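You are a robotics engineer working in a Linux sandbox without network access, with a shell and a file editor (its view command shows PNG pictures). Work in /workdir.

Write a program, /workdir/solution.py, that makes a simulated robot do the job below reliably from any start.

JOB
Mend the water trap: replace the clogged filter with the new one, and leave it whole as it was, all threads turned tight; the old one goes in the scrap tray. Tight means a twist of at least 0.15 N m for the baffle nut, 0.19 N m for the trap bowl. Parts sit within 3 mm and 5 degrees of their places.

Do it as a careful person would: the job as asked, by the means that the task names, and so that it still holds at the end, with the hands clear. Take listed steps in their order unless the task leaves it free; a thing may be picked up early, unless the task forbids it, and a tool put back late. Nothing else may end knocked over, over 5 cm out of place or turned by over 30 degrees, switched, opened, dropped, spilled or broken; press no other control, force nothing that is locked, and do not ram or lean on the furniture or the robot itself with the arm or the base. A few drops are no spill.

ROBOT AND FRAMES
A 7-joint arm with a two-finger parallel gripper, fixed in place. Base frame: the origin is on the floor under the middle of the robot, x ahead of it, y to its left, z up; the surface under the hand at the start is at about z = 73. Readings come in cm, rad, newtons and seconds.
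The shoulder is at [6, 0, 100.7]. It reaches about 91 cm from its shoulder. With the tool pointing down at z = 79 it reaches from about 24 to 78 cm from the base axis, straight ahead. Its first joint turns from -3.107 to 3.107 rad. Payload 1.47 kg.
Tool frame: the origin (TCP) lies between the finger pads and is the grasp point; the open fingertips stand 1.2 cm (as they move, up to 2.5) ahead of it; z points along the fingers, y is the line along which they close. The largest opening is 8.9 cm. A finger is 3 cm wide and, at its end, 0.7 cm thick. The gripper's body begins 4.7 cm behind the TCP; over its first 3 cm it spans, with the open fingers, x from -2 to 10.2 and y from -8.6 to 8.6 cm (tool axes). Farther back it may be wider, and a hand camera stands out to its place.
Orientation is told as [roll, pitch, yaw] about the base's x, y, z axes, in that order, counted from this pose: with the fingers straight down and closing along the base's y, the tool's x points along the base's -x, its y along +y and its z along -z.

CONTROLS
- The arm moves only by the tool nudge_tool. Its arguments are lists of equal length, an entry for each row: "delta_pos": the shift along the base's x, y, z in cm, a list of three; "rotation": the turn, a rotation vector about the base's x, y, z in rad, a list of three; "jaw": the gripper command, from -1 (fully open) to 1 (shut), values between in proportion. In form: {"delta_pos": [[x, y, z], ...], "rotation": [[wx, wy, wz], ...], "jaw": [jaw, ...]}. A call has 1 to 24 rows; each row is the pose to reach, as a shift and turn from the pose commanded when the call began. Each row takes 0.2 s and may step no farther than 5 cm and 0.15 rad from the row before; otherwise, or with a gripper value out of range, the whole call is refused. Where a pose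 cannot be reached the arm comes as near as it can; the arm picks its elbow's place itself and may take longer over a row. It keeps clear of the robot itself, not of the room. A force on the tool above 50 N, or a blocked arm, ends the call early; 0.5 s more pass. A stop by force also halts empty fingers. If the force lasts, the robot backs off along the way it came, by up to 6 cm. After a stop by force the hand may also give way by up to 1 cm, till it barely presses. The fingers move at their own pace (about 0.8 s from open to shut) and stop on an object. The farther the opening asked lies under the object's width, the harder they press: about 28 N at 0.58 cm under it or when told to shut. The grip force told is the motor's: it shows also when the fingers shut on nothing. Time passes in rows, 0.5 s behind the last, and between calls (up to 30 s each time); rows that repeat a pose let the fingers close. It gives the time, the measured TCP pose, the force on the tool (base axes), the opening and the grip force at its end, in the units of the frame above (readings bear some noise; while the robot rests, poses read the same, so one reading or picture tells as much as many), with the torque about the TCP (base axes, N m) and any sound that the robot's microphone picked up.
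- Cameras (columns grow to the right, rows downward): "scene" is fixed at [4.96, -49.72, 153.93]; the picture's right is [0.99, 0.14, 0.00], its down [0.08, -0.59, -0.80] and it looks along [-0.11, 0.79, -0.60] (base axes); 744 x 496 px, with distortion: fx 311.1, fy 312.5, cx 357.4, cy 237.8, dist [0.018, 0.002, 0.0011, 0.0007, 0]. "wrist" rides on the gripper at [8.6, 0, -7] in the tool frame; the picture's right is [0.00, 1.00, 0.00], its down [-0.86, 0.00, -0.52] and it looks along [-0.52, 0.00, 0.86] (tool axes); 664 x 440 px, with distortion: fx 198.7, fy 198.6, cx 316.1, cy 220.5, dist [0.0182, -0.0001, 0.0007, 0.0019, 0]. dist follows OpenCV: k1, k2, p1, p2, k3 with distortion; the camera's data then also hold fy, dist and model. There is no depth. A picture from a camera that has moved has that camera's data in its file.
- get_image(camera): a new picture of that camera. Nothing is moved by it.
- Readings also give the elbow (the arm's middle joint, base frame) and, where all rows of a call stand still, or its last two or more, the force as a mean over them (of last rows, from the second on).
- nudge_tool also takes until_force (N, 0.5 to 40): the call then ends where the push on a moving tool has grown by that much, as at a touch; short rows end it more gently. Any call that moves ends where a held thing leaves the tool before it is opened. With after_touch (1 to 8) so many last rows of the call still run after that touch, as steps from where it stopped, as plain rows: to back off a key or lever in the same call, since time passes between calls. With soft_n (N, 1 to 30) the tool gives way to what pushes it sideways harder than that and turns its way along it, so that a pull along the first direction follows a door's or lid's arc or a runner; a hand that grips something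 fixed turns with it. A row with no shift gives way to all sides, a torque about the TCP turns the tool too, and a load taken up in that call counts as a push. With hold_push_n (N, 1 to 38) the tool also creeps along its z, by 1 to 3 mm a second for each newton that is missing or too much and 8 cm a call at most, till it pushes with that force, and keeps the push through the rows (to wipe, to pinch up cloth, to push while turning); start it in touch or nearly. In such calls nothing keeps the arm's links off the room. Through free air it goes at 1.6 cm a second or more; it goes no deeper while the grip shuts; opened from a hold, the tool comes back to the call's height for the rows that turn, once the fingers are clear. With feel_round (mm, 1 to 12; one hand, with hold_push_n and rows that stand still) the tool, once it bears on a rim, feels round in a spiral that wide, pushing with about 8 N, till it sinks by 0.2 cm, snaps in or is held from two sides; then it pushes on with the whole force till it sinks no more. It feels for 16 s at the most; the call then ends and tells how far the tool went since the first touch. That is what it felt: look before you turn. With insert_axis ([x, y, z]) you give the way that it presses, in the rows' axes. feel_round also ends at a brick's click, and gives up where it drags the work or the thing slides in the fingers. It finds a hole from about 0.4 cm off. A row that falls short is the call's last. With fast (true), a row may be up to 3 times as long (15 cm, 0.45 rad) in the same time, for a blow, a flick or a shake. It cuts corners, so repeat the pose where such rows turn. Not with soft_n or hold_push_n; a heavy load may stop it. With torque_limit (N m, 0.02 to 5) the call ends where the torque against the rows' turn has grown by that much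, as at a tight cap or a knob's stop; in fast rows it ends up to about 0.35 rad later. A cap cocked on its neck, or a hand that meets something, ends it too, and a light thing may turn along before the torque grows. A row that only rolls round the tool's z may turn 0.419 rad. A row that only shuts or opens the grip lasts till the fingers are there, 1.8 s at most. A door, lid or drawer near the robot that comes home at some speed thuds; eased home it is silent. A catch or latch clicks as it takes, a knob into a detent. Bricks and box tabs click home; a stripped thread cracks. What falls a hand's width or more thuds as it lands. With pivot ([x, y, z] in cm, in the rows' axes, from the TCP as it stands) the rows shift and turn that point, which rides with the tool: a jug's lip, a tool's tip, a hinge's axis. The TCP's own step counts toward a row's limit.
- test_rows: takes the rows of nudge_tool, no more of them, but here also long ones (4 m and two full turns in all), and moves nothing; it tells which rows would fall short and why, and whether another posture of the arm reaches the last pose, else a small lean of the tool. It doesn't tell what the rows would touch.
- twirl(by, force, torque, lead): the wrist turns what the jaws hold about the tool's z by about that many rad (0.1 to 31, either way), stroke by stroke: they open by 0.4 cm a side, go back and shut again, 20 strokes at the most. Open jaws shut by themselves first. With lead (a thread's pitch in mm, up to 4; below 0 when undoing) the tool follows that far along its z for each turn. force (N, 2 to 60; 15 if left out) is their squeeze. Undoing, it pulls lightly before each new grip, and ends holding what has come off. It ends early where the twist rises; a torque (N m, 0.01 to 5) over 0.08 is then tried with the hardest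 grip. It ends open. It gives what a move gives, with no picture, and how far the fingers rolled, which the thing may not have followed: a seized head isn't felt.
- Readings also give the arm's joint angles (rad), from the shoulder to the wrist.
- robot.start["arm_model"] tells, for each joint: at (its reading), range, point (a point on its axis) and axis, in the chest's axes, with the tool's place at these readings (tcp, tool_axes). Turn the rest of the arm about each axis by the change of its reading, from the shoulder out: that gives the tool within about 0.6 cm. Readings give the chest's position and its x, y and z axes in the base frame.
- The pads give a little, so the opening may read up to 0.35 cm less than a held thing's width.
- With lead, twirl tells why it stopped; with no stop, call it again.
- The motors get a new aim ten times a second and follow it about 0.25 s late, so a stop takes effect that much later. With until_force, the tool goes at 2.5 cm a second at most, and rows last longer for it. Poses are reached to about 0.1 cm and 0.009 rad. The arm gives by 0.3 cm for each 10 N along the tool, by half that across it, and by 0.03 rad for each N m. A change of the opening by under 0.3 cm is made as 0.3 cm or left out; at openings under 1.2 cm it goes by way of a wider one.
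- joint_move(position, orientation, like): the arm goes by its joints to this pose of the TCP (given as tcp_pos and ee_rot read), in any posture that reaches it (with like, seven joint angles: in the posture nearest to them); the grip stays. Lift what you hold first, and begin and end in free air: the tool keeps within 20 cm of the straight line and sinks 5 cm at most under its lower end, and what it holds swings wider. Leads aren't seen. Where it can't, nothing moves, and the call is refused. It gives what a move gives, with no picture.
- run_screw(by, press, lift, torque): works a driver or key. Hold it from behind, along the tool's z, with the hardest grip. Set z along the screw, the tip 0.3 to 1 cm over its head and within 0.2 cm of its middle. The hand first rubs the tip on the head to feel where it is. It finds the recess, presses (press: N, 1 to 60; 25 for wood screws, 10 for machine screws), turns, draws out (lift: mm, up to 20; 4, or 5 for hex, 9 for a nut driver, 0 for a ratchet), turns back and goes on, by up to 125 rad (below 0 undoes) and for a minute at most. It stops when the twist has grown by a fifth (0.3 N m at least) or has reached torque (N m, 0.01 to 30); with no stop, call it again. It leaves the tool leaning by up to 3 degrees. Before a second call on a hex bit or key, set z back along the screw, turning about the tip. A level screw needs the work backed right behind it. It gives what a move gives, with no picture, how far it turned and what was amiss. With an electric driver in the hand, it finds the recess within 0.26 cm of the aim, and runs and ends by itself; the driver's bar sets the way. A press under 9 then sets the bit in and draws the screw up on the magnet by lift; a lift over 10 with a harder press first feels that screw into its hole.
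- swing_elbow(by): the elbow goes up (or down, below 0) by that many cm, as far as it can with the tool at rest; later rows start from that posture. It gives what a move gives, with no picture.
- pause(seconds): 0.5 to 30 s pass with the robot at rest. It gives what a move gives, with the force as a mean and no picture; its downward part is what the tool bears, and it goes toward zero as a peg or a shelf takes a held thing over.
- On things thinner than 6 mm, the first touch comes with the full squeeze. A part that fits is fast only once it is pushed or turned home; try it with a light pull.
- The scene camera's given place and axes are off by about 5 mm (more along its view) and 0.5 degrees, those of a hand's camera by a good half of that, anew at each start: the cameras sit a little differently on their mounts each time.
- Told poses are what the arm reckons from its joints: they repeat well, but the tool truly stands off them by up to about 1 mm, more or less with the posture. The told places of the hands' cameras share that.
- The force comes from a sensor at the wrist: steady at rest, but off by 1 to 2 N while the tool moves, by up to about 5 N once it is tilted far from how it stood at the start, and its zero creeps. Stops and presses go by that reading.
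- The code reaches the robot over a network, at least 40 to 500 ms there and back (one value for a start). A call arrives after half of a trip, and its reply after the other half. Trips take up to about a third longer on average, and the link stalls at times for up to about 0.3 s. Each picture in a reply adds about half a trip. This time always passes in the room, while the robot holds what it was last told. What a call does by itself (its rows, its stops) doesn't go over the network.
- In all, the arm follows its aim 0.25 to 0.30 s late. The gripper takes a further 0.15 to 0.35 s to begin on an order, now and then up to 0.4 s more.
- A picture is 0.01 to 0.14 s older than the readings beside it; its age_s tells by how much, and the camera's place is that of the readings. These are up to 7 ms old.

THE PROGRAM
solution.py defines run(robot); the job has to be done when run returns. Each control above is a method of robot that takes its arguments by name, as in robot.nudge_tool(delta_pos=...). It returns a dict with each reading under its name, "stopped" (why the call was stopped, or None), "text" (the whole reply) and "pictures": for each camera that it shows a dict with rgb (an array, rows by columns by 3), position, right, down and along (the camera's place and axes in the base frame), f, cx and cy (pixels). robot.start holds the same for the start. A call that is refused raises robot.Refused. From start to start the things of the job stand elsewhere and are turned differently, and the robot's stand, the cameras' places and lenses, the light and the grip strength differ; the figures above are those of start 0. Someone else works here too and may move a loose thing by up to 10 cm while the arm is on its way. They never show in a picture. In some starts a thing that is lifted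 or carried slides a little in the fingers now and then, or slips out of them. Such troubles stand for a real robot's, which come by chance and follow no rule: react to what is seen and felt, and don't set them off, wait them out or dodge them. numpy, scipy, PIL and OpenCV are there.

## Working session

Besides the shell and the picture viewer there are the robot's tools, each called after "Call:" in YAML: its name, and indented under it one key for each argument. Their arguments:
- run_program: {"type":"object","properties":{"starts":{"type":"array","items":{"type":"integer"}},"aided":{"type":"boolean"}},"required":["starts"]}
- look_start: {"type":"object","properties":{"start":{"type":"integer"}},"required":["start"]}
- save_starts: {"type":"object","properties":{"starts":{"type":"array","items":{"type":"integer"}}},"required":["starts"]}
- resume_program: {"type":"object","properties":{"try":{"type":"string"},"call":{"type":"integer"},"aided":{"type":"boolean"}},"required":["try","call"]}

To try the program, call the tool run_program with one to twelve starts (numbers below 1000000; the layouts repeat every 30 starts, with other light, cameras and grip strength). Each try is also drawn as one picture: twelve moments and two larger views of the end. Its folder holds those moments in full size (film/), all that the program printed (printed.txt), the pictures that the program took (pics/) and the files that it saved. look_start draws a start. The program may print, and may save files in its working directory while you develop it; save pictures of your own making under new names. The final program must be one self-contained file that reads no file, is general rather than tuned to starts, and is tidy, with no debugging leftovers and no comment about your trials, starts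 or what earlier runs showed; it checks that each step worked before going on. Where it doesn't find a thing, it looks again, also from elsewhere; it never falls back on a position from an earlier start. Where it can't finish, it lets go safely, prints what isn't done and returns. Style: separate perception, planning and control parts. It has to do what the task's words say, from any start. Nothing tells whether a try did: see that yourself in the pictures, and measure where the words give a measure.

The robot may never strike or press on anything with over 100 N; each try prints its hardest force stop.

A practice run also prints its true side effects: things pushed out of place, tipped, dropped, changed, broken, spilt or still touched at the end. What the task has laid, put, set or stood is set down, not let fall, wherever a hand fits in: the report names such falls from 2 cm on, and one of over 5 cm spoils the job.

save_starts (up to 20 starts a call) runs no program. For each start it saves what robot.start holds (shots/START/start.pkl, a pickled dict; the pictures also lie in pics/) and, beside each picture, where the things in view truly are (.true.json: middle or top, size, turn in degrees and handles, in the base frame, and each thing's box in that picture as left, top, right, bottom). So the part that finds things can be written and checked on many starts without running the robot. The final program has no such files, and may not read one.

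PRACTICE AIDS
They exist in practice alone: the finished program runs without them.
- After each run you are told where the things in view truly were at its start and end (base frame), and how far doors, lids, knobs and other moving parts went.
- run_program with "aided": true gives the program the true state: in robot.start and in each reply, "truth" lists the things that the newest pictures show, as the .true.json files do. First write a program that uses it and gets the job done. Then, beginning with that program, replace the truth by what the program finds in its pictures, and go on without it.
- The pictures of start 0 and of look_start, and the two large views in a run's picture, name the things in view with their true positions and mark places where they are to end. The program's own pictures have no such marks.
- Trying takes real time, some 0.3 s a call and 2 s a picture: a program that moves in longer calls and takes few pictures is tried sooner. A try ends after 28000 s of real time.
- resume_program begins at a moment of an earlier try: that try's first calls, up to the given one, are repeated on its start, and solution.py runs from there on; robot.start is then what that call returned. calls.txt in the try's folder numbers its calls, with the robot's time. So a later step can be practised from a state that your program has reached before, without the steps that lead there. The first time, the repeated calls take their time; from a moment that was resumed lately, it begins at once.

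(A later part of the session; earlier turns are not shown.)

View /workdir/runs/038_start304/film.png

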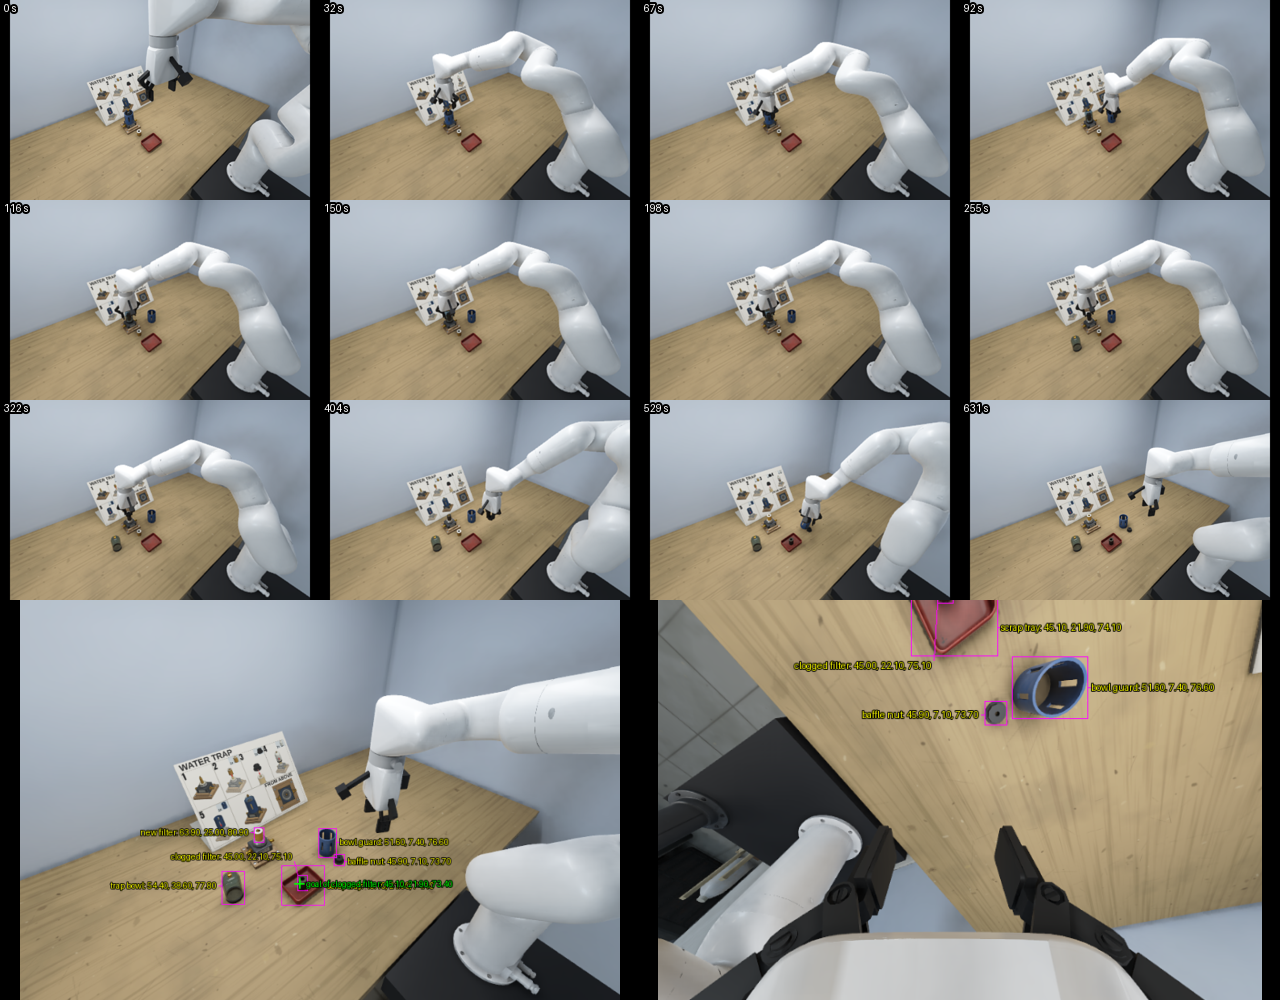

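```bash
cd /workdir && cp solution.py dev/final_v1.py && ls runs/038_start304 runs/038_start304/pics | head -80 | tr '\n' ' '; echo; sed -n '1,3p;50,62p' runs/038_start304/calls.txt | cut -c1-200; echo ...; sed -n '262,323p' runs/038_start304/calls.txt | cut -c1-200
```

```text
runs/038_start304: calls.txt film film.png pics printed.txt solution.py  runs/038_start304/pics: 000_scene.json 000_scene.png 000_wrist.json 000_wrist.png 002_wrist.json 002_wrist.png 004_wrist.json 004_wrist.png 007_wrist.json 007_wrist.png 009_wrist.json 009_wrist.png 012_wrist.json 012_wrist.png 015_wrist.json 015_wrist.png 017_wrist.json 017_wrist.png 020_wrist.json 020_wrist.png 044_wrist.json 044_wrist.png 049_wrist.json 049_wrist.png 056_wrist.json 056_wrist.png 059_wrist.json 059_wrist.png 122_wrist.json 122_wrist.png 126_wrist.json 126_wrist.png 133_wrist.json 133_wrist.png 135_wrist.json 135_wrist.png 240_wrist.json 240_wrist.png 245_wrist.json 245_wrist.png 247_wrist.json 247_wrist.png 257_wrist.json 257_wrist.png 263_wrist.json 263_wrist.png 266_wrist.json 266_wrist.png 267_wrist.json 267_wrist.png 273_wrist.json 273_wrist.png 275_wrist.json 275_wrist.png 286_wrist.json 286_wrist.png 297_wrist.json 297_wrist.png 299_wrist.json 299_wrist.png 301_wrist.json 301_wrist.png 303_wrist.json 303_wrist.png 310_wrist.json 310_wrist.png 317_wrist.json 317_wrist.png 319_wrist.json 319_wrist.png 321_wrist.json 
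1 2.3 s joint_move
2 2.6 s get_image
3 4.6 s nudge_tool
50 110.0 s nudge_tool
51 113.2 s nudge_tool
52 114.6 s nudge_tool
53 116.3 s nudge_tool
54 118.3 s nudge_tool
55 119.4 s nudge_tool
56 121.5 s nudge_tool
57 124.7 s nudge_tool
58 126.0 s nudge_tool
59 128.0 s nudge_tool
60 130.0 s nudge_tool
61 131.2 s nudge_tool
62 133.5 s nudge_tool
...
262 522.0 s test_rows
263 523.1 s nudge_tool
264 524.0 s test_rows
265 528.8 s nudge_tool
266 530.0 s nudge_tool
267 530.2 s get_image
268 532.7 s nudge_tool
269 534.1 s nudge_tool
270 535.2 s nudge_tool
271 538.0 s pause
272 539.7 s nudge_tool
273 542.5 s nudge_tool
274 542.8 s get_image
275 545.8 s nudge_tool
276 546.0 s get_image
277 548.8 s nudge_tool
278 549.0 s get_image
279 552.9 s nudge_tool
280 553.1 s get_image
281 554.4 s test_rows
282 555.6 s nudge_tool
283 556.4 s test_rows
284 561.4 s nudge_tool
285 562.8 s nudge_tool
286 564.0 s nudge_tool
287 566.7 s pause
288 568.2 s nudge_tool
289 571.0 s nudge_tool
290 571.2 s get_image
291 574.3 s nudge_tool
292 574.5 s get_image
293 577.5 s nudge_tool
294 577.7 s get_image
295 581.5 s nudge_tool
296 581.8 s get_image
297 583.3 s test_rows
298 584.4 s nudge_tool
299 585.2 s test_rows
300 590.0 s nudge_tool
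301 591.2 s nudge_tool
302 591.5 s get_image
303 594.1 s nudge_tool
304 595.4 s nudge_tool
305 596.6 s nudge_tool
306 599.4 s pause
307 601.8 s nudge_tool
308 604.8 s nudge_tool
309 605.0 s get_image
310 608.0 s nudge_tool
311 608.3 s get_image
312 611.1 s nudge_tool
313 611.3 s get_image
314 615.1 s nudge_tool
315 615.4 s get_image
316 617.0 s test_rows
317 618.1 s nudge_tool
318 618.9 s test_rows
319 623.8 s nudge_tool
320 625.1 s nudge_tool
321 626.7 s nudge_tool
322 628.2 s nudge_tool
323 630.7 s nudge_tool
```

```bash
cd /workdir; md5sum solution.py dev/final_v1.py; wc -l src/*.py; cat src/e_job.py
```

```text
0cc021f41abbc84e8e4721ec3972e28a  solution.py
0cc021f41abbc84e8e4721ec3972e28a  dev/final_v1.py
  142 src/a_head.py
  359 src/b_percep.py
  407 src/c_plan.py
  143 src/d_ctrl.py
  581 src/e_job.py
 1632 total
class Repair:
    """The steps of the job. Each looks or feels whether it worked before the next begins."""

    TRIES = 5

    def __init__(self, robot):
        self.arm = Arm(robot)
        start = robot.start
        self.bench = Bench(np.add(start["chest position"], start["arm_model"]["point"][1]))
        self.first_views = [View(start["pictures"]["scene"], Camera()), self.arm.view(start)]
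        self.as_found = {}    # how each part was seen to sit before it was taken off
        self.fallen = set()   # the parts that came to rest without being set down
        self.bumps = []       # the poses that the hand could not get down to

    def steps(self):
        yield "find the trap, the tray and the new filter", self.survey
        for part in (GUARD, BOWL, NUT):
            yield f"take off the {part.name}", partial(self.persist, self.park, part)
        yield "put the clogged filter in the scrap tray", partial(self.persist, self.scrap, OLD_FILTER)
        for part in (NEW_FILTER, NUT, BOWL, GUARD):
            yield f"fit the {part.name}", partial(self.persist, self.refit, part)
        yield "check the scrap tray", partial(self.persist, self.scrap, OLD_FILTER)

    def persist(self, step, part):
        """Do a step with a part; if it goes wrong, free the hand, find the part and begin again."""
        for attempt in range(self.TRIES):
            try:
                if attempt:
                    self.recover(part)
                return step(part)
            except (Trouble, self.arm.robot.Refused) as trouble:
                print(f"trouble: {trouble}")
        raise Trouble(f"giving up on the {part.name}")

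    def recover(self, part):
        arm, bench = self.arm, self.bench
        if arm.hold:
            return self.empty_hand()
        near = arm.hand.xyz
        arm.jaws(open_for(part))
        arm.rest(2.0)
        self.rise()
        bench.forget(part)
        if self.is_on_trap(part, self.sight_on_trap(part)):
            return bench.mark_fitted(part)
        self.fallen.add(part)
        self.find(part, [self.look_from(bench.lookout(near, TABLE + 22))])
        for other in bench.neighbours(part, 6.0):
            self.sight(other)

    # ---- getting about ----

    def over_trap(self, turn=QUARTER, z=TRAVEL):
        """The hand over the trap, turned by so much from having its camera toward the robot."""
        return Hand(np.array([*self.bench.trap, z]), self.bench.bearing(self.bench.trap) - turn)

    def way_to(self, goal):
        return self.bench.way(self.arm.hand, goal, self.arm.opening, self.arm.hold)

    def travel(self, goal):
        """Go to a pose by a clear way; where the arm falls short, plan anew from there."""
        for attempt in range(3):
            if attempt or not goal.tilt:
                self.untwist()
            if all(map(self.arm.gets_to, self.way_to(goal))):
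                return
        raise Trouble("the arm cannot get there")

    def untwist(self):
        """If the elbow or the wrist has folded over, take the arm back to its usual posture."""
        arm = self.arm
        if arm.folded_over:
            home = self.bench.home(arm.hand.xyz[1])
            self.rise()
            arm.move(replace(arm.hand, xyz=home.xyz))
            arm.unfold(home, self.bench.bearing(home.xyz))

    def first_in_reach(self, ways):
        """The first of these ways whose pose of the hand the joints can get to from here, or None."""
        return next((way for way in ways[:30]
                     if self.arm.can_follow(self.way_to(way[0].shifted(8 * UP)) + [way[0]])), None)

    def rise(self):
        """Draw the empty hand straight up, clear of what it was round."""
        hand = self.arm.hand
        goal = hand.at_least(TRAVEL if self.bench.reachable(hand.at_least(TRAVEL)) else TRAVEL - 2)
        if goal.xyz[2] > hand.xyz[2] + 0.2:
            self.arm.move(goal)

    # ---- finding things ----

    def look_from(self, hand):
        self.travel(hand)
        return self.arm.look()

    def looks(self, views):
        """The views at hand and then, one by one, views that between them show the whole table."""
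        yield views
        for shift, turn in (((-20, 0), 0.4), ((-6, 0), 2.9), ((-18, 24), 0.4), ((-22, -24), 0.4),
                            ((0, 16), 2.2), ((-34, 0), 0.4)):
            yield [self.look_from(self.bench.lookout(self.bench.trap + shift, TABLE + 29, turn))]

    def survey(self):
        arm, bench = self.arm, self.bench
        guess = search(self.first_views, GUARD, bench.seats())
        for y in ([guess.centre[1]] if guess else []) + [12.0, -15.0, 35.0]:
            home = bench.home(y)
            bearing = bench.bearing(home.xyz)
            arm.unfold(home, bearing)
            views = [arm.look()]
            arm.move(Hand(home.xyz + [10, 0, -3], home.yaw + 0.1, 0.15))
            views.append(arm.look())
            bench.leaflet = find_leaflet(views)
            guard = search(views, GUARD, bench.seats())
            if guard and guard.score > SURE and self.measure_trap(guard.centre[:2], views):
                break
            arm.move(bench.drawn_in(arm.hand, 8).at_height(TABLE + 22))
        else:
            raise Trouble("the trap is nowhere to be seen")
        bench.leaflet = find_leaflet(views[:2]) or find_leaflet(views)
        bench.bare = bare_table(views)
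        self.find_tray(views[:2])
        self.find(NEW_FILTER, views)

    def measure_trap(self, xy, views):
        """Look at the guard closely with three turns of the hand. True if it is the real one."""
        bench = self.bench
        bench.cradle = Board(xy, 0.0)
        bench.mark_fitted(GUARD)
        bench.mark_fitted(BOWL)
        for turn in (0.6, 0.6 + STROKE / 2, 0.6 + STROKE):
            views.append(self.look_from(bench.drawn_in(self.over_trap(turn), 2.5)))
        guard = calibrate(views[-3:], GUARD, bench.seated(GUARD))
        if guard.score < SURE:
            self.arm.camera.mount[:] = 0
            return False
        bench.cradle = find_cradle(views, guard.centre[:2])
        for part in (GUARD, BOWL, NUT, OLD_FILTER):
            bench.mark_fitted(part)
        return True

    def find_tray(self, views):
        for views in self.looks(views):
            tray = find_tray(views)
            if tray:
                self.bench.tray = tray
                return
        raise Trouble("the scrap tray is nowhere to be seen")

    def find(self, part, views):
        """Search for a loose part, and look closely from two sides at whatever seems to be it."""
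        bench = self.bench
        bench.forget(part)
        floors, screens = bench.floors(part), bench.screens(part)
        for views in self.looks(views):
            for _ in range(2):
                hint = search([view.without(screens) for view in views], part, floors)
                if not hint or hint.score < 0.6 * SURE:
                    break
                self.rise()
                xy = hint.centre[:2]
                close = [self.look_from(bench.lookout(xy, TRAVEL, turn)).without(screens)
                         for turn in (0.9, 2.4)]
                pose = search(close, part, np.where(distance(xy) < 5, floors, np.nan))
                if pose and pose.score > SURE:
                    bench.poses[part] = pose
                    return
                floors[distance(xy) < 3] = np.nan
            self.rise()
        raise Trouble(f"the {part.name} is nowhere to be seen")

    def sight(self, part):
        """Measure a loose part anew, from elsewhere if need be. True if it is about as it was."""
        bench = self.bench
        view, old = self.arm.look(), bench.poses[part]
        xy = old.centre[:2]
        bench.poses[part] = pose = identify([view], part, postures(part, xy, bench.floor(xy)), old)
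        if pose.score < 0.5 * SURE or not alike(part, pose, old):
            self.find(part, [view])
        return alike(part, bench.poses[part], old)

    def sight_on_trap(self, part):
        """The pose on the trap's axis that best explains a view from above."""
        view = self.look_from(self.over_trap())
        pose = fit(view, part, self.bench.seated(part, 0.2), 0.5, UP[None])
        return replace(pose, spin=slots(view, pose, GUARD.height / 2)[1]) if part is GUARD else pose

    def is_on_trap(self, part, pose):
        return pose.score > (0.6 * self.as_found[part].score if part in self.as_found else SURE)

    # ---- taking and setting down ----

    def descend(self, hand):
        """Bring the open fingers down round a part. A touch at the very end is no harm."""
        arm = self.arm
        if not arm.move(hand, step=0.5, touch=6):
            arm.settle(hand)
        elif arm.hand.xyz[2] < hand.xyz[2] + 0.6:
            arm.nudge(0.2 * UP)
        else:
            raise Trouble("the fingers met something on the way down")

    def close_on(self, part):
        self.arm.jaws(0.0)
        if not part.width - 0.4 < self.arm.opening < 2 * part.radius + 0.4:
            raise Trouble(f"the jaws did not close on the {part.name}")

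    def get(self, part):
        """Have the part upright in a straight hand, wherever and however it rests."""
        if part in self.bench.fitted:
            return self.take_off(part)
        for _ in range(self.TRIES + 1):
            self.make_room(part)
            self.pick_up(part)
            if self.arm.hold.is_usual:
                return
            self.put_aside()
        raise Trouble(f"the {part.name} does not stand up")

    def way_to_take(self, part):
        """The best way (hand, hold) to take a loose part, or None."""
        self.untwist()
        return self.first_in_reach([way for way in self.bench.grasps(part)
                                    if all(way[0].apart(bump) > 2.5 for bump in self.bumps)])

    def make_room(self, part):
        """If the hand has no room to take a part, move its neighbours away, or else draw it out."""
        for other in self.bench.neighbours(part, 13.0):
            if not self.way_to_take(part) and self.way_to_take(other):
                self.persist(self.move_away, other)
        for _ in range(3):
            if self.way_to_take(part):
                return
            self.draw_out(part)

    def draw_out(self, part):
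        """Press the shut fingertips lightly on a part, and roll or slide it out of its corner."""
        arm = self.arm
        arm.jaws(0.0)
        way = self.first_in_reach(self.bench.drags(part))
        if not way:
            raise Trouble(f"the {part.name} is out of the hand's reach")
        hand, shift = way
        self.travel(hand.shifted(3 * UP))
        if arm.move(hand.shifted(-0.6 * UP), step=0.15, touch=2):
            arm.send([(share * shift, np.zeros(3)) for share in np.linspace(0, 1, 16)], hold_push_n=4)
        self.rise()
        arm.jaws(open_for(part))
        self.find(part, [arm.look()])

    def move_away(self, part):
        self.pick_up(part)
        self.put_aside()

    def approach(self, hand, hold):
        """Come down round a loose part by stages, measuring it at each. False if it has moved."""
        part, lean = hold.part, hand.tilt - hold.tilt
        top = top_of(part, self.bench.poses[part])
        for gap in (4.4, 1.4):
            self.travel(fingers_over(hand, self.arm.opening, top + gap))
            if not self.sight(part):
                return False
            hand = self.bench.aim(hold, self.bench.poses[part], hand.yaw, lean)
        self.travel(fingers_over(hand, self.arm.opening, top + gap))
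        self.descend(hand)
        return True

    def pick_up(self, part):
        arm = self.arm
        arm.jaws(open_for(part))
        for _ in range(self.TRIES):
            way = self.way_to_take(part)
            if not way:
                raise Trouble(f"there is no room to take the {part.name}")
            try:
                if self.approach(*way):
                    break
            except Trouble:
                self.bumps.append(way[0])
                raise
        else:
            raise Trouble(f"the {part.name} does not stay put")
        self.close_on(part)
        pose = self.bench.poses.pop(part)
        arm.hold = Hold(part, arm.hand.local(pose.centre) * [1, 0, 1], way[1].tilt, pose.spin - arm.hand.yaw)

    def put_down(self, hand, pose):
        """Lower the held part to a pose until it bears, let go, and see how it rests."""
        arm, bench = self.arm, self.bench
        part = arm.hold.part
        slack = top_of(part, pose) - hand.xyz[2] + fingertip(arm.opening) + 0.8   # the most it can slide
        self.travel(hand.shifted((slack + 1.5) * UP))
        touched = arm.move(hand.shifted(-1.2 * UP), step=0.3, touch=3)
        if not touched or arm.hand.xyz[2] > hand.xyz[2] + slack:
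            raise Trouble(f"the {part.name} did not come to rest where it should")
        arm.jaws(open_for(part))
        bench.poses[part] = pose
        self.fallen.discard(part)
        arm.move(fingers_over(hand, arm.opening, top_of(part, pose) + 4))
        self.sight(part)

    def put_aside(self):
        """Set the held part down at a place that is seen to be bare."""
        arm, bench = self.arm, self.bench
        self.untwist()
        for _ in range(self.TRIES):
            xy = bench.free_spot(50 if arm.hold.tilt else 62)
            way = self.first_in_reach(bench.placings(arm.hold, xy))
            if way and is_bare(self.look_from(way[0].shifted(10 * UP)), xy, arm.hold.part.radius + 1.5):
                return self.put_down(*way)
            bench.bare = np.minimum(bench.bare, distance(xy))
        raise Trouble("there is no free place on the table")

    def empty_hand(self):
        if np.linalg.norm(self.arm.hold.pose(self.arm.hand).centre[:2] - self.bench.trap) < 1.5:
            self.lift_off()
        self.put_aside()

    def park(self, part):
        if part in self.bench.fitted:
            self.take_off(part)
            self.put_aside()

    def scrap(self, part):
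        """Set the part down in the tray, unless it has been set down there already."""
        bench = self.bench
        if part not in bench.fitted and self.scrapped(part):
            if part not in self.fallen or not self.way_to_take(part):
                return
        self.get(part)
        for _ in range(self.TRIES):
            was = bench.tray.xy
            above = bench.lookout(was, TABLE + 15)
            self.find_tray([self.look_from(above.shifted(4 * heading(above.yaw)))])
            if np.linalg.norm(bench.tray.xy - was) < 2:
                break
        way = self.first_in_reach(bench.placings(self.arm.hold, bench.tray.xy))
        if not way:
            raise Trouble("there is no room for the hand at the scrap tray")
        self.put_down(*way)
        if not self.scrapped(part):
            raise Trouble(f"the {part.name} is not in the tray")

    def scrapped(self, part):
        """Look whether the part is in the tray."""
        bench = self.bench
        self.find_tray([self.look_from(bench.lookout(bench.poses[part].centre, TABLE + 17))])
        self.sight(part)
        return bench.tray.covers(TRAY_SIZE, bench.poses[part].centre[:2], -0.8)

    # ---- taking the trap apart ----

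    def take_off(self, part):
        arm, bench = self.arm, self.bench
        pose = self.sight_on_trap(part)
        raised = max(pose.centre[2] - self.as_found.setdefault(part, pose).centre[2], 0.0)
        if part is GUARD:
            self.unsnap()
            raised = 0.2
        hand = self.over_trap(0.6 + STROKE if part.pitch else QUARTER, TABLE + part.seat + part.grasp)
        self.grip_on_trap(part, hand.shifted(raised * UP))
        if part.pitch:
            self.unscrew(part, hand)
        bench.forget(part)
        arm.hold = replace(usual_hold(part), spin=pose.spin - arm.hand.yaw)
        self.lift_off()

    def grip_on_trap(self, part, hand):
        self.arm.jaws(open_for(part))
        self.travel(hand.at_height(TRAVEL))
        self.arm.settle(hand.at_height(TRAVEL - 1))
        self.descend(hand)
        self.close_on(part)

    def regrip(self, part, hand):
        """Let go of a part on the trap, bring the hand back to a pose, and take hold again.

        Gives the twist that the empty hand read.
        """
        arm = self.arm
        arm.jaws(open_for(part))
        arm.roll(hand.yaw - arm.hand.yaw, 0.0, 0.4)
        arm.move(hand)
        zero = arm.twist
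        self.close_on(part)
        return zero

    def unsnap(self):
        """Pull the guard out of its catch, and set it back loosely for a straight hold.

        With the wrist leaning toward the robot, the shoulder has strength to spare for the pull.
        """
        hold = usual_hold(GUARD, tilt=-0.5)
        self.grip_on_trap(GUARD, hold.hand_for(self.bench.seated(GUARD).centre, self.over_trap(np.pi).yaw))
        self.arm.bob(*np.linspace(0.25, 2.5, 10), 2.5, 2.5, 2.0, 1.5, 1.0, 0.5, until_force=32)
        self.arm.jaws(open_for(GUARD))
        self.rise()

    def held_by_thread(self, zero):
        """After a slight pull: if it met no force, pull a little farther to be sure. Then ease off."""
        for pulled in (0.35, 0.8):
            if self.arm.force[2] - zero[2] < -2.5:
                self.arm.nudge(-pulled * UP)
                return True
            if pulled < 0.8:
                self.arm.nudge(0.45 * UP)
        return False

    def unscrew(self, part, hand):
        arm = self.arm
        lead = STROKE * part.pitch / (2 * np.pi)
        for stroke in range(int((part.turns + 3) * 2 * np.pi / STROKE)):
            if stroke:
                self.regrip(part, hand.shifted(min(stroke * lead, part.turns * part.pitch) * UP))
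            zero = arm.force
            arm.roll(STROKE, lead, 0.3, then=0.35)
            if not self.held_by_thread(zero):
                return
        raise Trouble(f"the {part.name} does not come off its thread")

    def lift_off(self):
        """Draw the held part up off the trap, working it loose wherever it snaps in or binds."""
        arm = self.arm
        part, zero = arm.hold.part, arm.force
        for _ in range(8):
            high, low = self.bench.above_trap(arm.hold, arm.hand.yaw)
            if arm.move(arm.hand.at_least(low.xyz[2]), step=0.5, touch=4):
                if not self.work_loose(zero, 38 if part is GUARD else 15):
                    break
            elif not arm.has_slid():
                return self.travel(high) if high is low else arm.move(high, step=1.5)
        arm.hold = None
        raise Trouble(f"the {part.name} does not come off")

    def work_loose(self, zero, most):
        """Pull harder by steps, up to a force, giving way sideways. True once the part follows."""
        arm = self.arm
        z = arm.hand.xyz[2]
        for step in range(1, 12):
            arm.nudge(np.clip(0.015 * (arm.force - zero) * [1, 1, 0], -0.15, 0.15) + 0.25 * UP)
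            pull = zero[2] - arm.force[2]
            if pull < 3 and arm.hand.xyz[2] > z + 0.4:
                return True
            if pull > most:
                break
        arm.nudge((z - arm.hand.xyz[2] + 0.25 * step) * -UP)
        return False

    # ---- putting it together ----

    def refit(self, part):
        arm, bench = self.arm, self.bench
        self.get(part)
        self.lower_onto_trap(part)
        if part.pitch:
            self.start_thread(part)
        bench.mark_fitted(part)
        if part.pitch:
            self.screw_tight(part)
        arm.jaws(open_for(part))
        self.rise()
        if part is GUARD:
            self.snap_home()
        pose, was = self.sight_on_trap(part), self.as_found.get(part, bench.seated(part))
        if not self.is_on_trap(part, pose) or pose.centre[2] > was.centre[2] + 0.45:
            raise Trouble(f"the {part.name} does not sit as it should")

    def lower_onto_trap(self, part):
        arm, bench = self.arm, self.bench
        yaw = self.over_trap(0.6 if part.pitch else QUARTER).yaw
        if part is GUARD:
            yaw += wrapped(self.as_found[GUARD].spin - arm.hold.spin - yaw, 2 * np.pi / SLOTS)
        high, low = bench.above_trap(arm.hold, yaw)
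        self.travel(high)
        if high is not low:
            arm.move(low, step=0.5, touch=5)
        arm.settle(low)
        arm.has_slid()
        hand = arm.hold.hand_for(bench.seated(part, part.turns * part.pitch).centre, yaw)
        if part.pitch and not arm.move(hand.shifted(0.9 * UP), step=0.3, touch=4):
            arm.settle(hand.shifted(0.9 * UP))
        for attempt in range(3):
            if attempt:
                arm.send([STILL] * 4, hold_push_n=8, feel_round=4, insert_axis=[0, 0, -1])
            goal = arm.hand if attempt else hand
            arm.move(goal.at_height(hand.xyz[2] - 0.8), step=0.2 if part.pitch else 0.3, touch=4)
            if arm.hand.xyz[2] < hand.xyz[2] + 1.4:
                return
        raise Trouble(f"the {part.name} does not go onto the trap")

    def start_thread(self, part):
        """Press the part lightly onto its thread, turn it one stroke, and try it with a pull."""
        arm = self.arm
        start = arm.hand
        for _ in range(3):
            zero = arm.force
            arm.nudge(-0.2 * UP)
            arm.roll(-STROKE, 0.2 - STROKE * part.pitch / (2 * np.pi), 0.13, then=0.35, torque_limit=0.16)
            if self.held_by_thread(zero):
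                return
            arm.settle(start.shifted(0.5 * UP))
            arm.move(start.shifted(-0.8 * UP), step=0.15, touch=3)
        raise Trouble(f"the {part.name} does not take its thread")

    def screw_tight(self, part):
        """Turn the part home. After a false stop, take it farther round, as it may be held by corners."""
        arm, misses = self.arm, 0
        lead = STROKE * part.pitch / (2 * np.pi)
        for stroke in range(1, int((part.turns + 3) * 2 * np.pi / STROKE)):
            hand = self.over_trap(0.6 + 0.26 * (misses % 3), TABLE + part.seat + part.grasp)
            zero = self.regrip(part, hand.shifted(max(part.turns * part.pitch - stroke * lead, 0) * UP))
            if not arm.roll(-STROKE, -lead, 0.13, torque_limit=0.16):
                continue
            if not self.tighten(part, zero):
                misses += 1
            elif (stroke + 1) * STROKE < (part.turns - 1) * 2 * np.pi:
                raise Trouble(f"the {part.name} binds before it is home")
            else:
                return
        raise Trouble(f"the {part.name} does not get tight")

    def tighten(self, part, zero):
        """Turn on by small steps. True once the mean twist over the last two is enough."""
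        arm, twists = self.arm, []
        for step in range(20):
            arm.roll(-0.04, 0.0, 0.1, then=0.0)
            twists.append(arm.twist - zero)
            for _ in range(3):
                arm.rest()
                twists.append(arm.twist - zero)
            twist = sum(twists[-8:]) / 8
            if twist > part.twist:
                return True
            if step > 3 and twist < 0.05:
                break
        return False

    def snap_home(self):
        """Press the guard's rim down with the fingertips, briefly and ever harder, until it snaps in."""
        arm = self.arm
        arm.heard = ""
        arm.jaws(GUARD.width - 0.4)
        rim = self.over_trap(z=TABLE + GUARD.seat + GUARD.height + fingertip(arm.opening))
        arm.settle(rim.shifted(1.5 * UP))
        for depth in (1.9, 2.4, 2.9, 2.9, 3.4):
            arm.move(rim.shifted(-0.6 * UP), step=0.15, touch=2)
            arm.bob(*np.linspace(-0.2, -depth, 10), -depth, -depth, -depth / 2, 0.3,
                    until_force=40, after_touch=2)
            if "snap" in arm.heard or arm.opening > GUARD.width - 0.1:
                break
        arm.jaws(open_for(GUARD))
        self.rise()
        if "snap" not in arm.heard:
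            raise Trouble("the guard does not snap in")

    def stand_clear(self):
        """Set down what is still held, if need be just where it is, and take the open hand away."""
        arm = self.arm
        if arm.hold:
            with suppress(Trouble, arm.robot.Refused):
                self.empty_hand()
        if arm.hold:
            arm.move(arm.hand.at_height(TABLE), step=0.3, touch=3)
        arm.jaws(max(arm.opening + 1.5, 7.0))
        self.rise()
        arm.move(self.bench.drawn_in(arm.hand, 10).shifted(5 * UP))


def run(robot):
    repair = Repair(robot)
    steps = list(repair.steps())
    try:
        while steps:
            steps[0][1]()
            print("done:", steps.pop(0)[0])
    except (Trouble, robot.Refused) as trouble:
        print(f"stopped: {trouble}. Not done: " + "; ".join(name for name, _ in steps))
    try:
        repair.stand_clear()
    except (Trouble, robot.Refused) as trouble:
        print(f"could not stand clear: {trouble}")
```

```bash
cd /workdir; cat src/a_head.py; cat src/d_ctrl.py
```

```text
"""Mend the water trap: take it apart, swap the filter, and put it together again.

Lengths are in cm, angles in rad, forces in N and twists in N m, all in the base frame.
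The file has four parts: what is known of the things, perception, planning and control.
"""
from contextlib import suppress
from copy import copy
from dataclasses import dataclass, field, replace
from functools import cached_property, partial
from itertools import pairwise, product

import cv2
import numpy as np
from scipy.ndimage import distance_transform_edt
from scipy.optimize import least_squares
from scipy.spatial import cKDTree
from scipy.spatial.transform import Rotation

# ======================================================================================
# The things of the job
# ======================================================================================

TABLE = 73.0
UP = np.array([0.0, 0.0, 1.0])
QUARTER = np.pi / 2


@dataclass(frozen=True)
class Part:
    """A round part. Heights count from its foot, along its axis."""
    name: str
    profile: tuple   # (radius, height) of the circles that span its body
    rings: tuple     # (radius, height, side) of further edges; side 0 shows from both ends
    colours: tuple
    height: float
    seat: float      # height of its foot over the table when it is fitted
    grasp: float     # height of the TCP over its foot when it is held
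    width: float     # what the jaws close on
    pitch: float = 0.0
    turns: float = 0.0
    twist: float = 0.0   # the twist to turn it to, with a margin over what counts as tight
    droop: float = 0.0   # how far its top points down when it lies on its side
    ends: tuple = (1,)   # (1, -1) if it can stand on its top and looks different then
    reversible: bool = False
    brass: tuple = ()    # (radius, height) of circles on which it is brass-coloured

    @property
    def radius(self):
        return max(r for r, _ in self.profile)


GUARD = Part("bowl guard", ((2.8, 0.0), (2.8, 7.2)),
             ((2.8, 7.2, 1), (2.5, 7.2, 1), (2.8, 0.0, -1), (2.5, 0.0, -1)),
             ("blue",), height=7.2, seat=4.4, grasp=6.0, width=5.6)
BOWL = Part("trap bowl", ((2.4, 0.0), (2.4, 6.8), (2.1, 7.6), (1.4, 8.2)),
            ((2.2, 0.5, 0), (0.5, 8.25, 1), (0.5, 9.1, 1), (0.3, 9.6, 1)),
            ("glass", "grime", "black"), height=9.6, seat=5.0, grasp=5.6, width=4.8,
            pitch=0.2, turns=3.0, twist=0.28, brass=((0.25, 8.7), (0.25, 9.0)))
NUT = Part("baffle nut", ((1.6, 0.0), (1.6, 0.25), (1.25, 1.5)), ((0.28, 1.5, 1),),
           ("black",), height=1.5, seat=9.6, grasp=2.95, width=2.4,
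           pitch=0.1, turns=5.0, twist=0.21, droop=0.27, ends=(1, -1))
NEW_FILTER = Part("new filter", ((1.3, 0.0), (1.3, 3.4)),
                  ((1.3, 3.4, 1), (0.6, 3.4, 1), (1.3, 0.0, -1), (0.6, 0.0, -1)),
                  ("white", "brass"), height=3.4, seat=6.2, grasp=3.9, width=2.6,
                  reversible=True, brass=((1.25, 0.9), (1.25, 1.7), (1.25, 2.5)))
OLD_FILTER = replace(NEW_FILTER, name="clogged filter", colours=("black", "glass", "grime", "rust"), brass=())

SLOTS = 6   # in the guard's wall
# The bare trap as blocks (depth, width, height): cradle, rails, ports, body, collar and stem.
TRAP_BLOCKS = ((10.2, 9.6, 1.0), (8.4, 7.2, 2.0), (1.4, 10.4, 3.4), (5.8, 5.8, 4.4), (4.0, 4.0, 6.0),
               (1.0, 1.0, 8.0), (1.0, 1.0, 10.1))
TRAY_SIZE = (10.0, 8.0, 2.2)
TRAY_FLOOR = 0.4
LEAFLET_SIZE = (42.0, 13.5, 26.5)   # width, how far its top leans back, height


@dataclass
class Pose:
    """Where a round part is: its middle and the way from its foot to its top."""
    centre: np.ndarray
    axis: np.ndarray = field(default_factory=UP.copy)
    score: float = 0.0
    spin: float = 0.0   # of the guard: the way that one of its slots faces

    @property
    def quarters(self):
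        """0 if it is upright, 1 if it lies on its side and 2 if it stands on its top."""
        return round(np.arccos(np.clip(self.axis[2], -1, 1)) / QUARTER)


def unit(vector):
    return vector / np.linalg.norm(vector, axis=-1, keepdims=True)


def heading(angle):
    return np.array([np.cos(angle), np.sin(angle), 0.0])


def direction(vector):
    return np.arctan2(vector[1], vector[0])


def wrapped(angle, period=2 * np.pi):
    return (angle + period / 2) % period - period / 2


def circles(part, pose, spec, count):
    """Points on the part's circles (radius, height, ...), as an array [circle, point, xyz]."""
    first = unit(np.cross(pose.axis, [1.0, 0.0, 0.0] if abs(pose.axis[2]) > 0.7 else UP))
    angles = np.linspace(0, 2 * np.pi, count, endpoint=False)[:, None]
    round_ = np.cos(angles) * first + np.sin(angles) * np.cross(pose.axis, first)
    return np.array([pose.centre + (h - part.height / 2) * pose.axis + r * round_
                     for r, h, *_ in spec]).reshape(-1, count, 3)


def resting(part, xy, floor=TABLE, axis=UP):
    """The pose of a part that stands or lies on a floor."""
    depth = max(r * np.hypot(*axis[:2]) + (part.height / 2 - h) * axis[2] for r, h in part.profile)
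    return Pose(np.array([xy[0], xy[1], floor + depth]), axis)


@dataclass
class Board:
    """Where a thing with straight edges stands: a point on the table and its turn."""
    xy: np.ndarray
    yaw: float
    score: float = 0.0

    def world(self, local):
        return Rotation.from_euler("z", self.yaw).apply(local) + [*self.xy, TABLE]

    def local(self, xy):
        return (xy - self.xy) @ Rotation.from_euler("z", self.yaw).as_matrix()[:2, :2]

    def covers(self, size, xy, margin=0.0):
        return np.all(np.abs(self.local(xy)) < np.divide(size[:2], 2) + margin, axis=-1)

    def rim(self, size):
        """Points round the top of a block of this size."""
        ring = np.array([heading(angle) for angle in np.arange(0, 2 * np.pi, 0.06)])
        return self.world((ring / np.abs(ring).max(1, keepdims=True) / 2 + UP) * size)


# ======================================================================================
# Control
# ======================================================================================

STILL = (np.zeros(3), np.zeros(3))   # a row that neither shifts nor turns


class Arm:
    """Moves the hand, keeps its readings, and notices a blocked move or a lost part."""

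    def __init__(self, robot):
        self.robot = robot
        self.camera = Camera()
        self.hand = Hand(np.zeros(3), 0.0)
        self.asked = FULL_OPENING
        self.hold = None
        self.heard = ""
        self.note(robot.start)

    def note(self, reply):
        _, pitch, yaw = reply["ee_rot"]
        yaw = self.hand.yaw + wrapped(yaw - self.hand.yaw)
        self.hand = Hand(np.array(reply["tcp_pos"], float), yaw, -pitch)
        self.rotation = Rotation.from_euler("xyz", reply["ee_rot"])
        self.folded_over = reply["joint angles"][3] < 0.3 or reply["joint angles"][5] < 0
        self.opening = reply["opening"]
        self.force = np.array(reply.get("mean force", reply["ft_force"]), float)
        self.twist = reply["moment"][2]
        self.stopped = reply["stopped"] or ""
        self.heard += "".join(line for line in reply["text"].splitlines() if line.startswith("heard"))

    def order(self, rows):
        return {"delta_pos": [np.asarray(shift, float).tolist() for shift, _ in rows],
                "rotation": [np.asarray(turn, float).tolist() for _, turn in rows],
                "jaw": [float(np.clip(1 - 2 * self.asked / FULL_OPENING, -1, 1))] * len(rows)}

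    def row(self, hand, share=1.0):
        """The row that leads to a pose and takes out this share of the hand's sideways lean."""
        lean = Rotation.from_rotvec(share * (self.hand.rotation * self.rotation.inv()).as_rotvec())
        turn = (hand.rotation * self.hand.rotation.inv() * lean).as_rotvec()
        if turn[2] * (hand.yaw - self.hand.yaw) < -1:   # more than half a turn
            turn -= 2 * np.pi * unit(turn)
        return hand.xyz - self.hand.xyz, turn

    def can_follow(self, corners):
        """Ask the robot whether its joints allow the straight ways through these poses."""
        legs = zip([self.hand] + corners, corners)
        rows = [self.row(start.toward(end, share)) for start, end in legs
                for share in np.linspace(0, 1, 2 + int(abs(end.yaw - start.yaw) / 0.6))[1:]]
        return "would fall short" not in self.robot.test_rows(**self.order(rows))

    def send(self, rows, **limits):
        """Run rows of (shift, turn) with the present jaw order. True if a limit ended them."""
        self.note(self.robot.nudge_tool(**self.order(rows), **limits))
        if self.hold and ("left the tool" in self.stopped or self.opening < 0.4 * self.hold.part.width):
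            part, self.hold = self.hold.part, None
            raise Trouble(f"the {part.name} slipped out of the fingers")
        if "blocked" in self.stopped or ("passed its limit" in self.stopped and "until_force" not in limits):
            raise Trouble("the hand met something")
        return bool(self.stopped)

    def move(self, goal, step=3.0, touch=None):
        """Go straight to a pose; with touch, only until so much force is met. True if it was."""
        while True:
            start = self.hand
            turn = np.hypot(goal.yaw - start.yaw, goal.tilt - start.tilt)
            count = int(max(np.linalg.norm(goal.xyz - start.xyz) / step, turn / 0.12)) + 1
            shares = [(i + 1) / count for i in range(count)]
            if not touch:
                shares.insert(-1, 1 - 0.25 / count)
            rows = [self.row(start.toward(goal, share), share) for share in shares[:24]]
            touched = self.send(rows, **({"until_force": touch} if touch else {}))
            if touched or len(shares) <= 24 or self.hand.apart(start.toward(goal, shares[23])) > 2:
                return touched

    def gets_to(self, goal):
        """Go straight to a pose, feeling the way if it is down. False if the joints fall well short."""
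        touch = 12 if goal.xyz[2] < self.hand.xyz[2] - 1 else None
        if goal.apart(self.hand) > 0.3 and self.move(goal, touch=touch):
            self.nudge(UP)
            raise Trouble("the hand met something")
        return goal.apart(self.hand) < 3

    def settle(self, goal):
        """Go to a pose in free air, and take out what the joints fall short by."""
        for _ in range(3):
            if np.linalg.norm(goal.xyz - self.hand.xyz) < 0.06 and abs(goal.yaw - self.hand.yaw) < 0.02:
                break
            self.move(goal)
        if np.linalg.norm(goal.xyz - self.hand.xyz) > 0.4:
            raise Trouble("the hand cannot get there")

    def nudge(self, shift):
        self.send([(shift, np.zeros(3))] * 3)

    def bob(self, *rises, **limits):
        """Aim at these heights over the present one. Against a firm thing the arm acts as a spring."""
        self.send([(rise * UP, np.zeros(3)) for rise in rises], **limits)

    def roll(self, angle, rise, step, then=None, **limits):
        """Turn about the upright and rise as a thread does; then, if asked, shift and hold still."""
        count = int(abs(angle) / step) + 1
        rows = [(rise * (i + 1) / count * UP, angle * (i + 1) / count * UP) for i in range(count)]
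        if then is not None:
            rows += [((rise + then) * UP, angle * UP)] * 4
        return self.send(rows, **limits)

    def jaws(self, opening):
        self.hold = None
        self.asked = opening
        self.send([STILL] * 2)

    def rest(self, seconds=0.5):
        self.note(self.robot.pause(seconds=seconds))

    def unfold(self, goal, bearing):
        """Go by the joints to a pose, in the posture that leaves the last joint its full travel."""
        like = np.array([bearing, 0.0, 0.0, 1.8, 0.0, 1.3, bearing - goal.yaw - np.pi])
        reply = self.robot.joint_move(position=goal.xyz.tolist(), orientation=[0.0, 0.0, float(goal.yaw)],
                                      like=like.tolist())
        self.hand = goal
        self.note(reply)

    def view(self, reply, hold=None):
        return View(reply["pictures"]["wrist"], self.camera, hand_blocks(self.hand, self.opening, hold))

    def look(self):
        return self.view(self.robot.get_image(camera="wrist"), self.hold)

    def has_slid(self):
        """Look whether a tall part has slid down in the fingers; if so, allow for it from now on."""
        part, pose = self.hold.part, self.hold.pose(self.hand)
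        if part not in (GUARD, BOWL):
            return False
        view = self.view(self.robot.get_image(camera="wrist"))
        seen = fit(view, part, Pose(pose.centre - 1.5 * pose.axis, pose.axis), 2.0, pose.axis[None])
        slid = seen.score > 0.8 * SURE and seen.centre[2] < pose.centre[2] - 0.9
        if slid:
            self.hold = replace(self.hold, centre=self.hand.local(seen.centre))
        return slid
```

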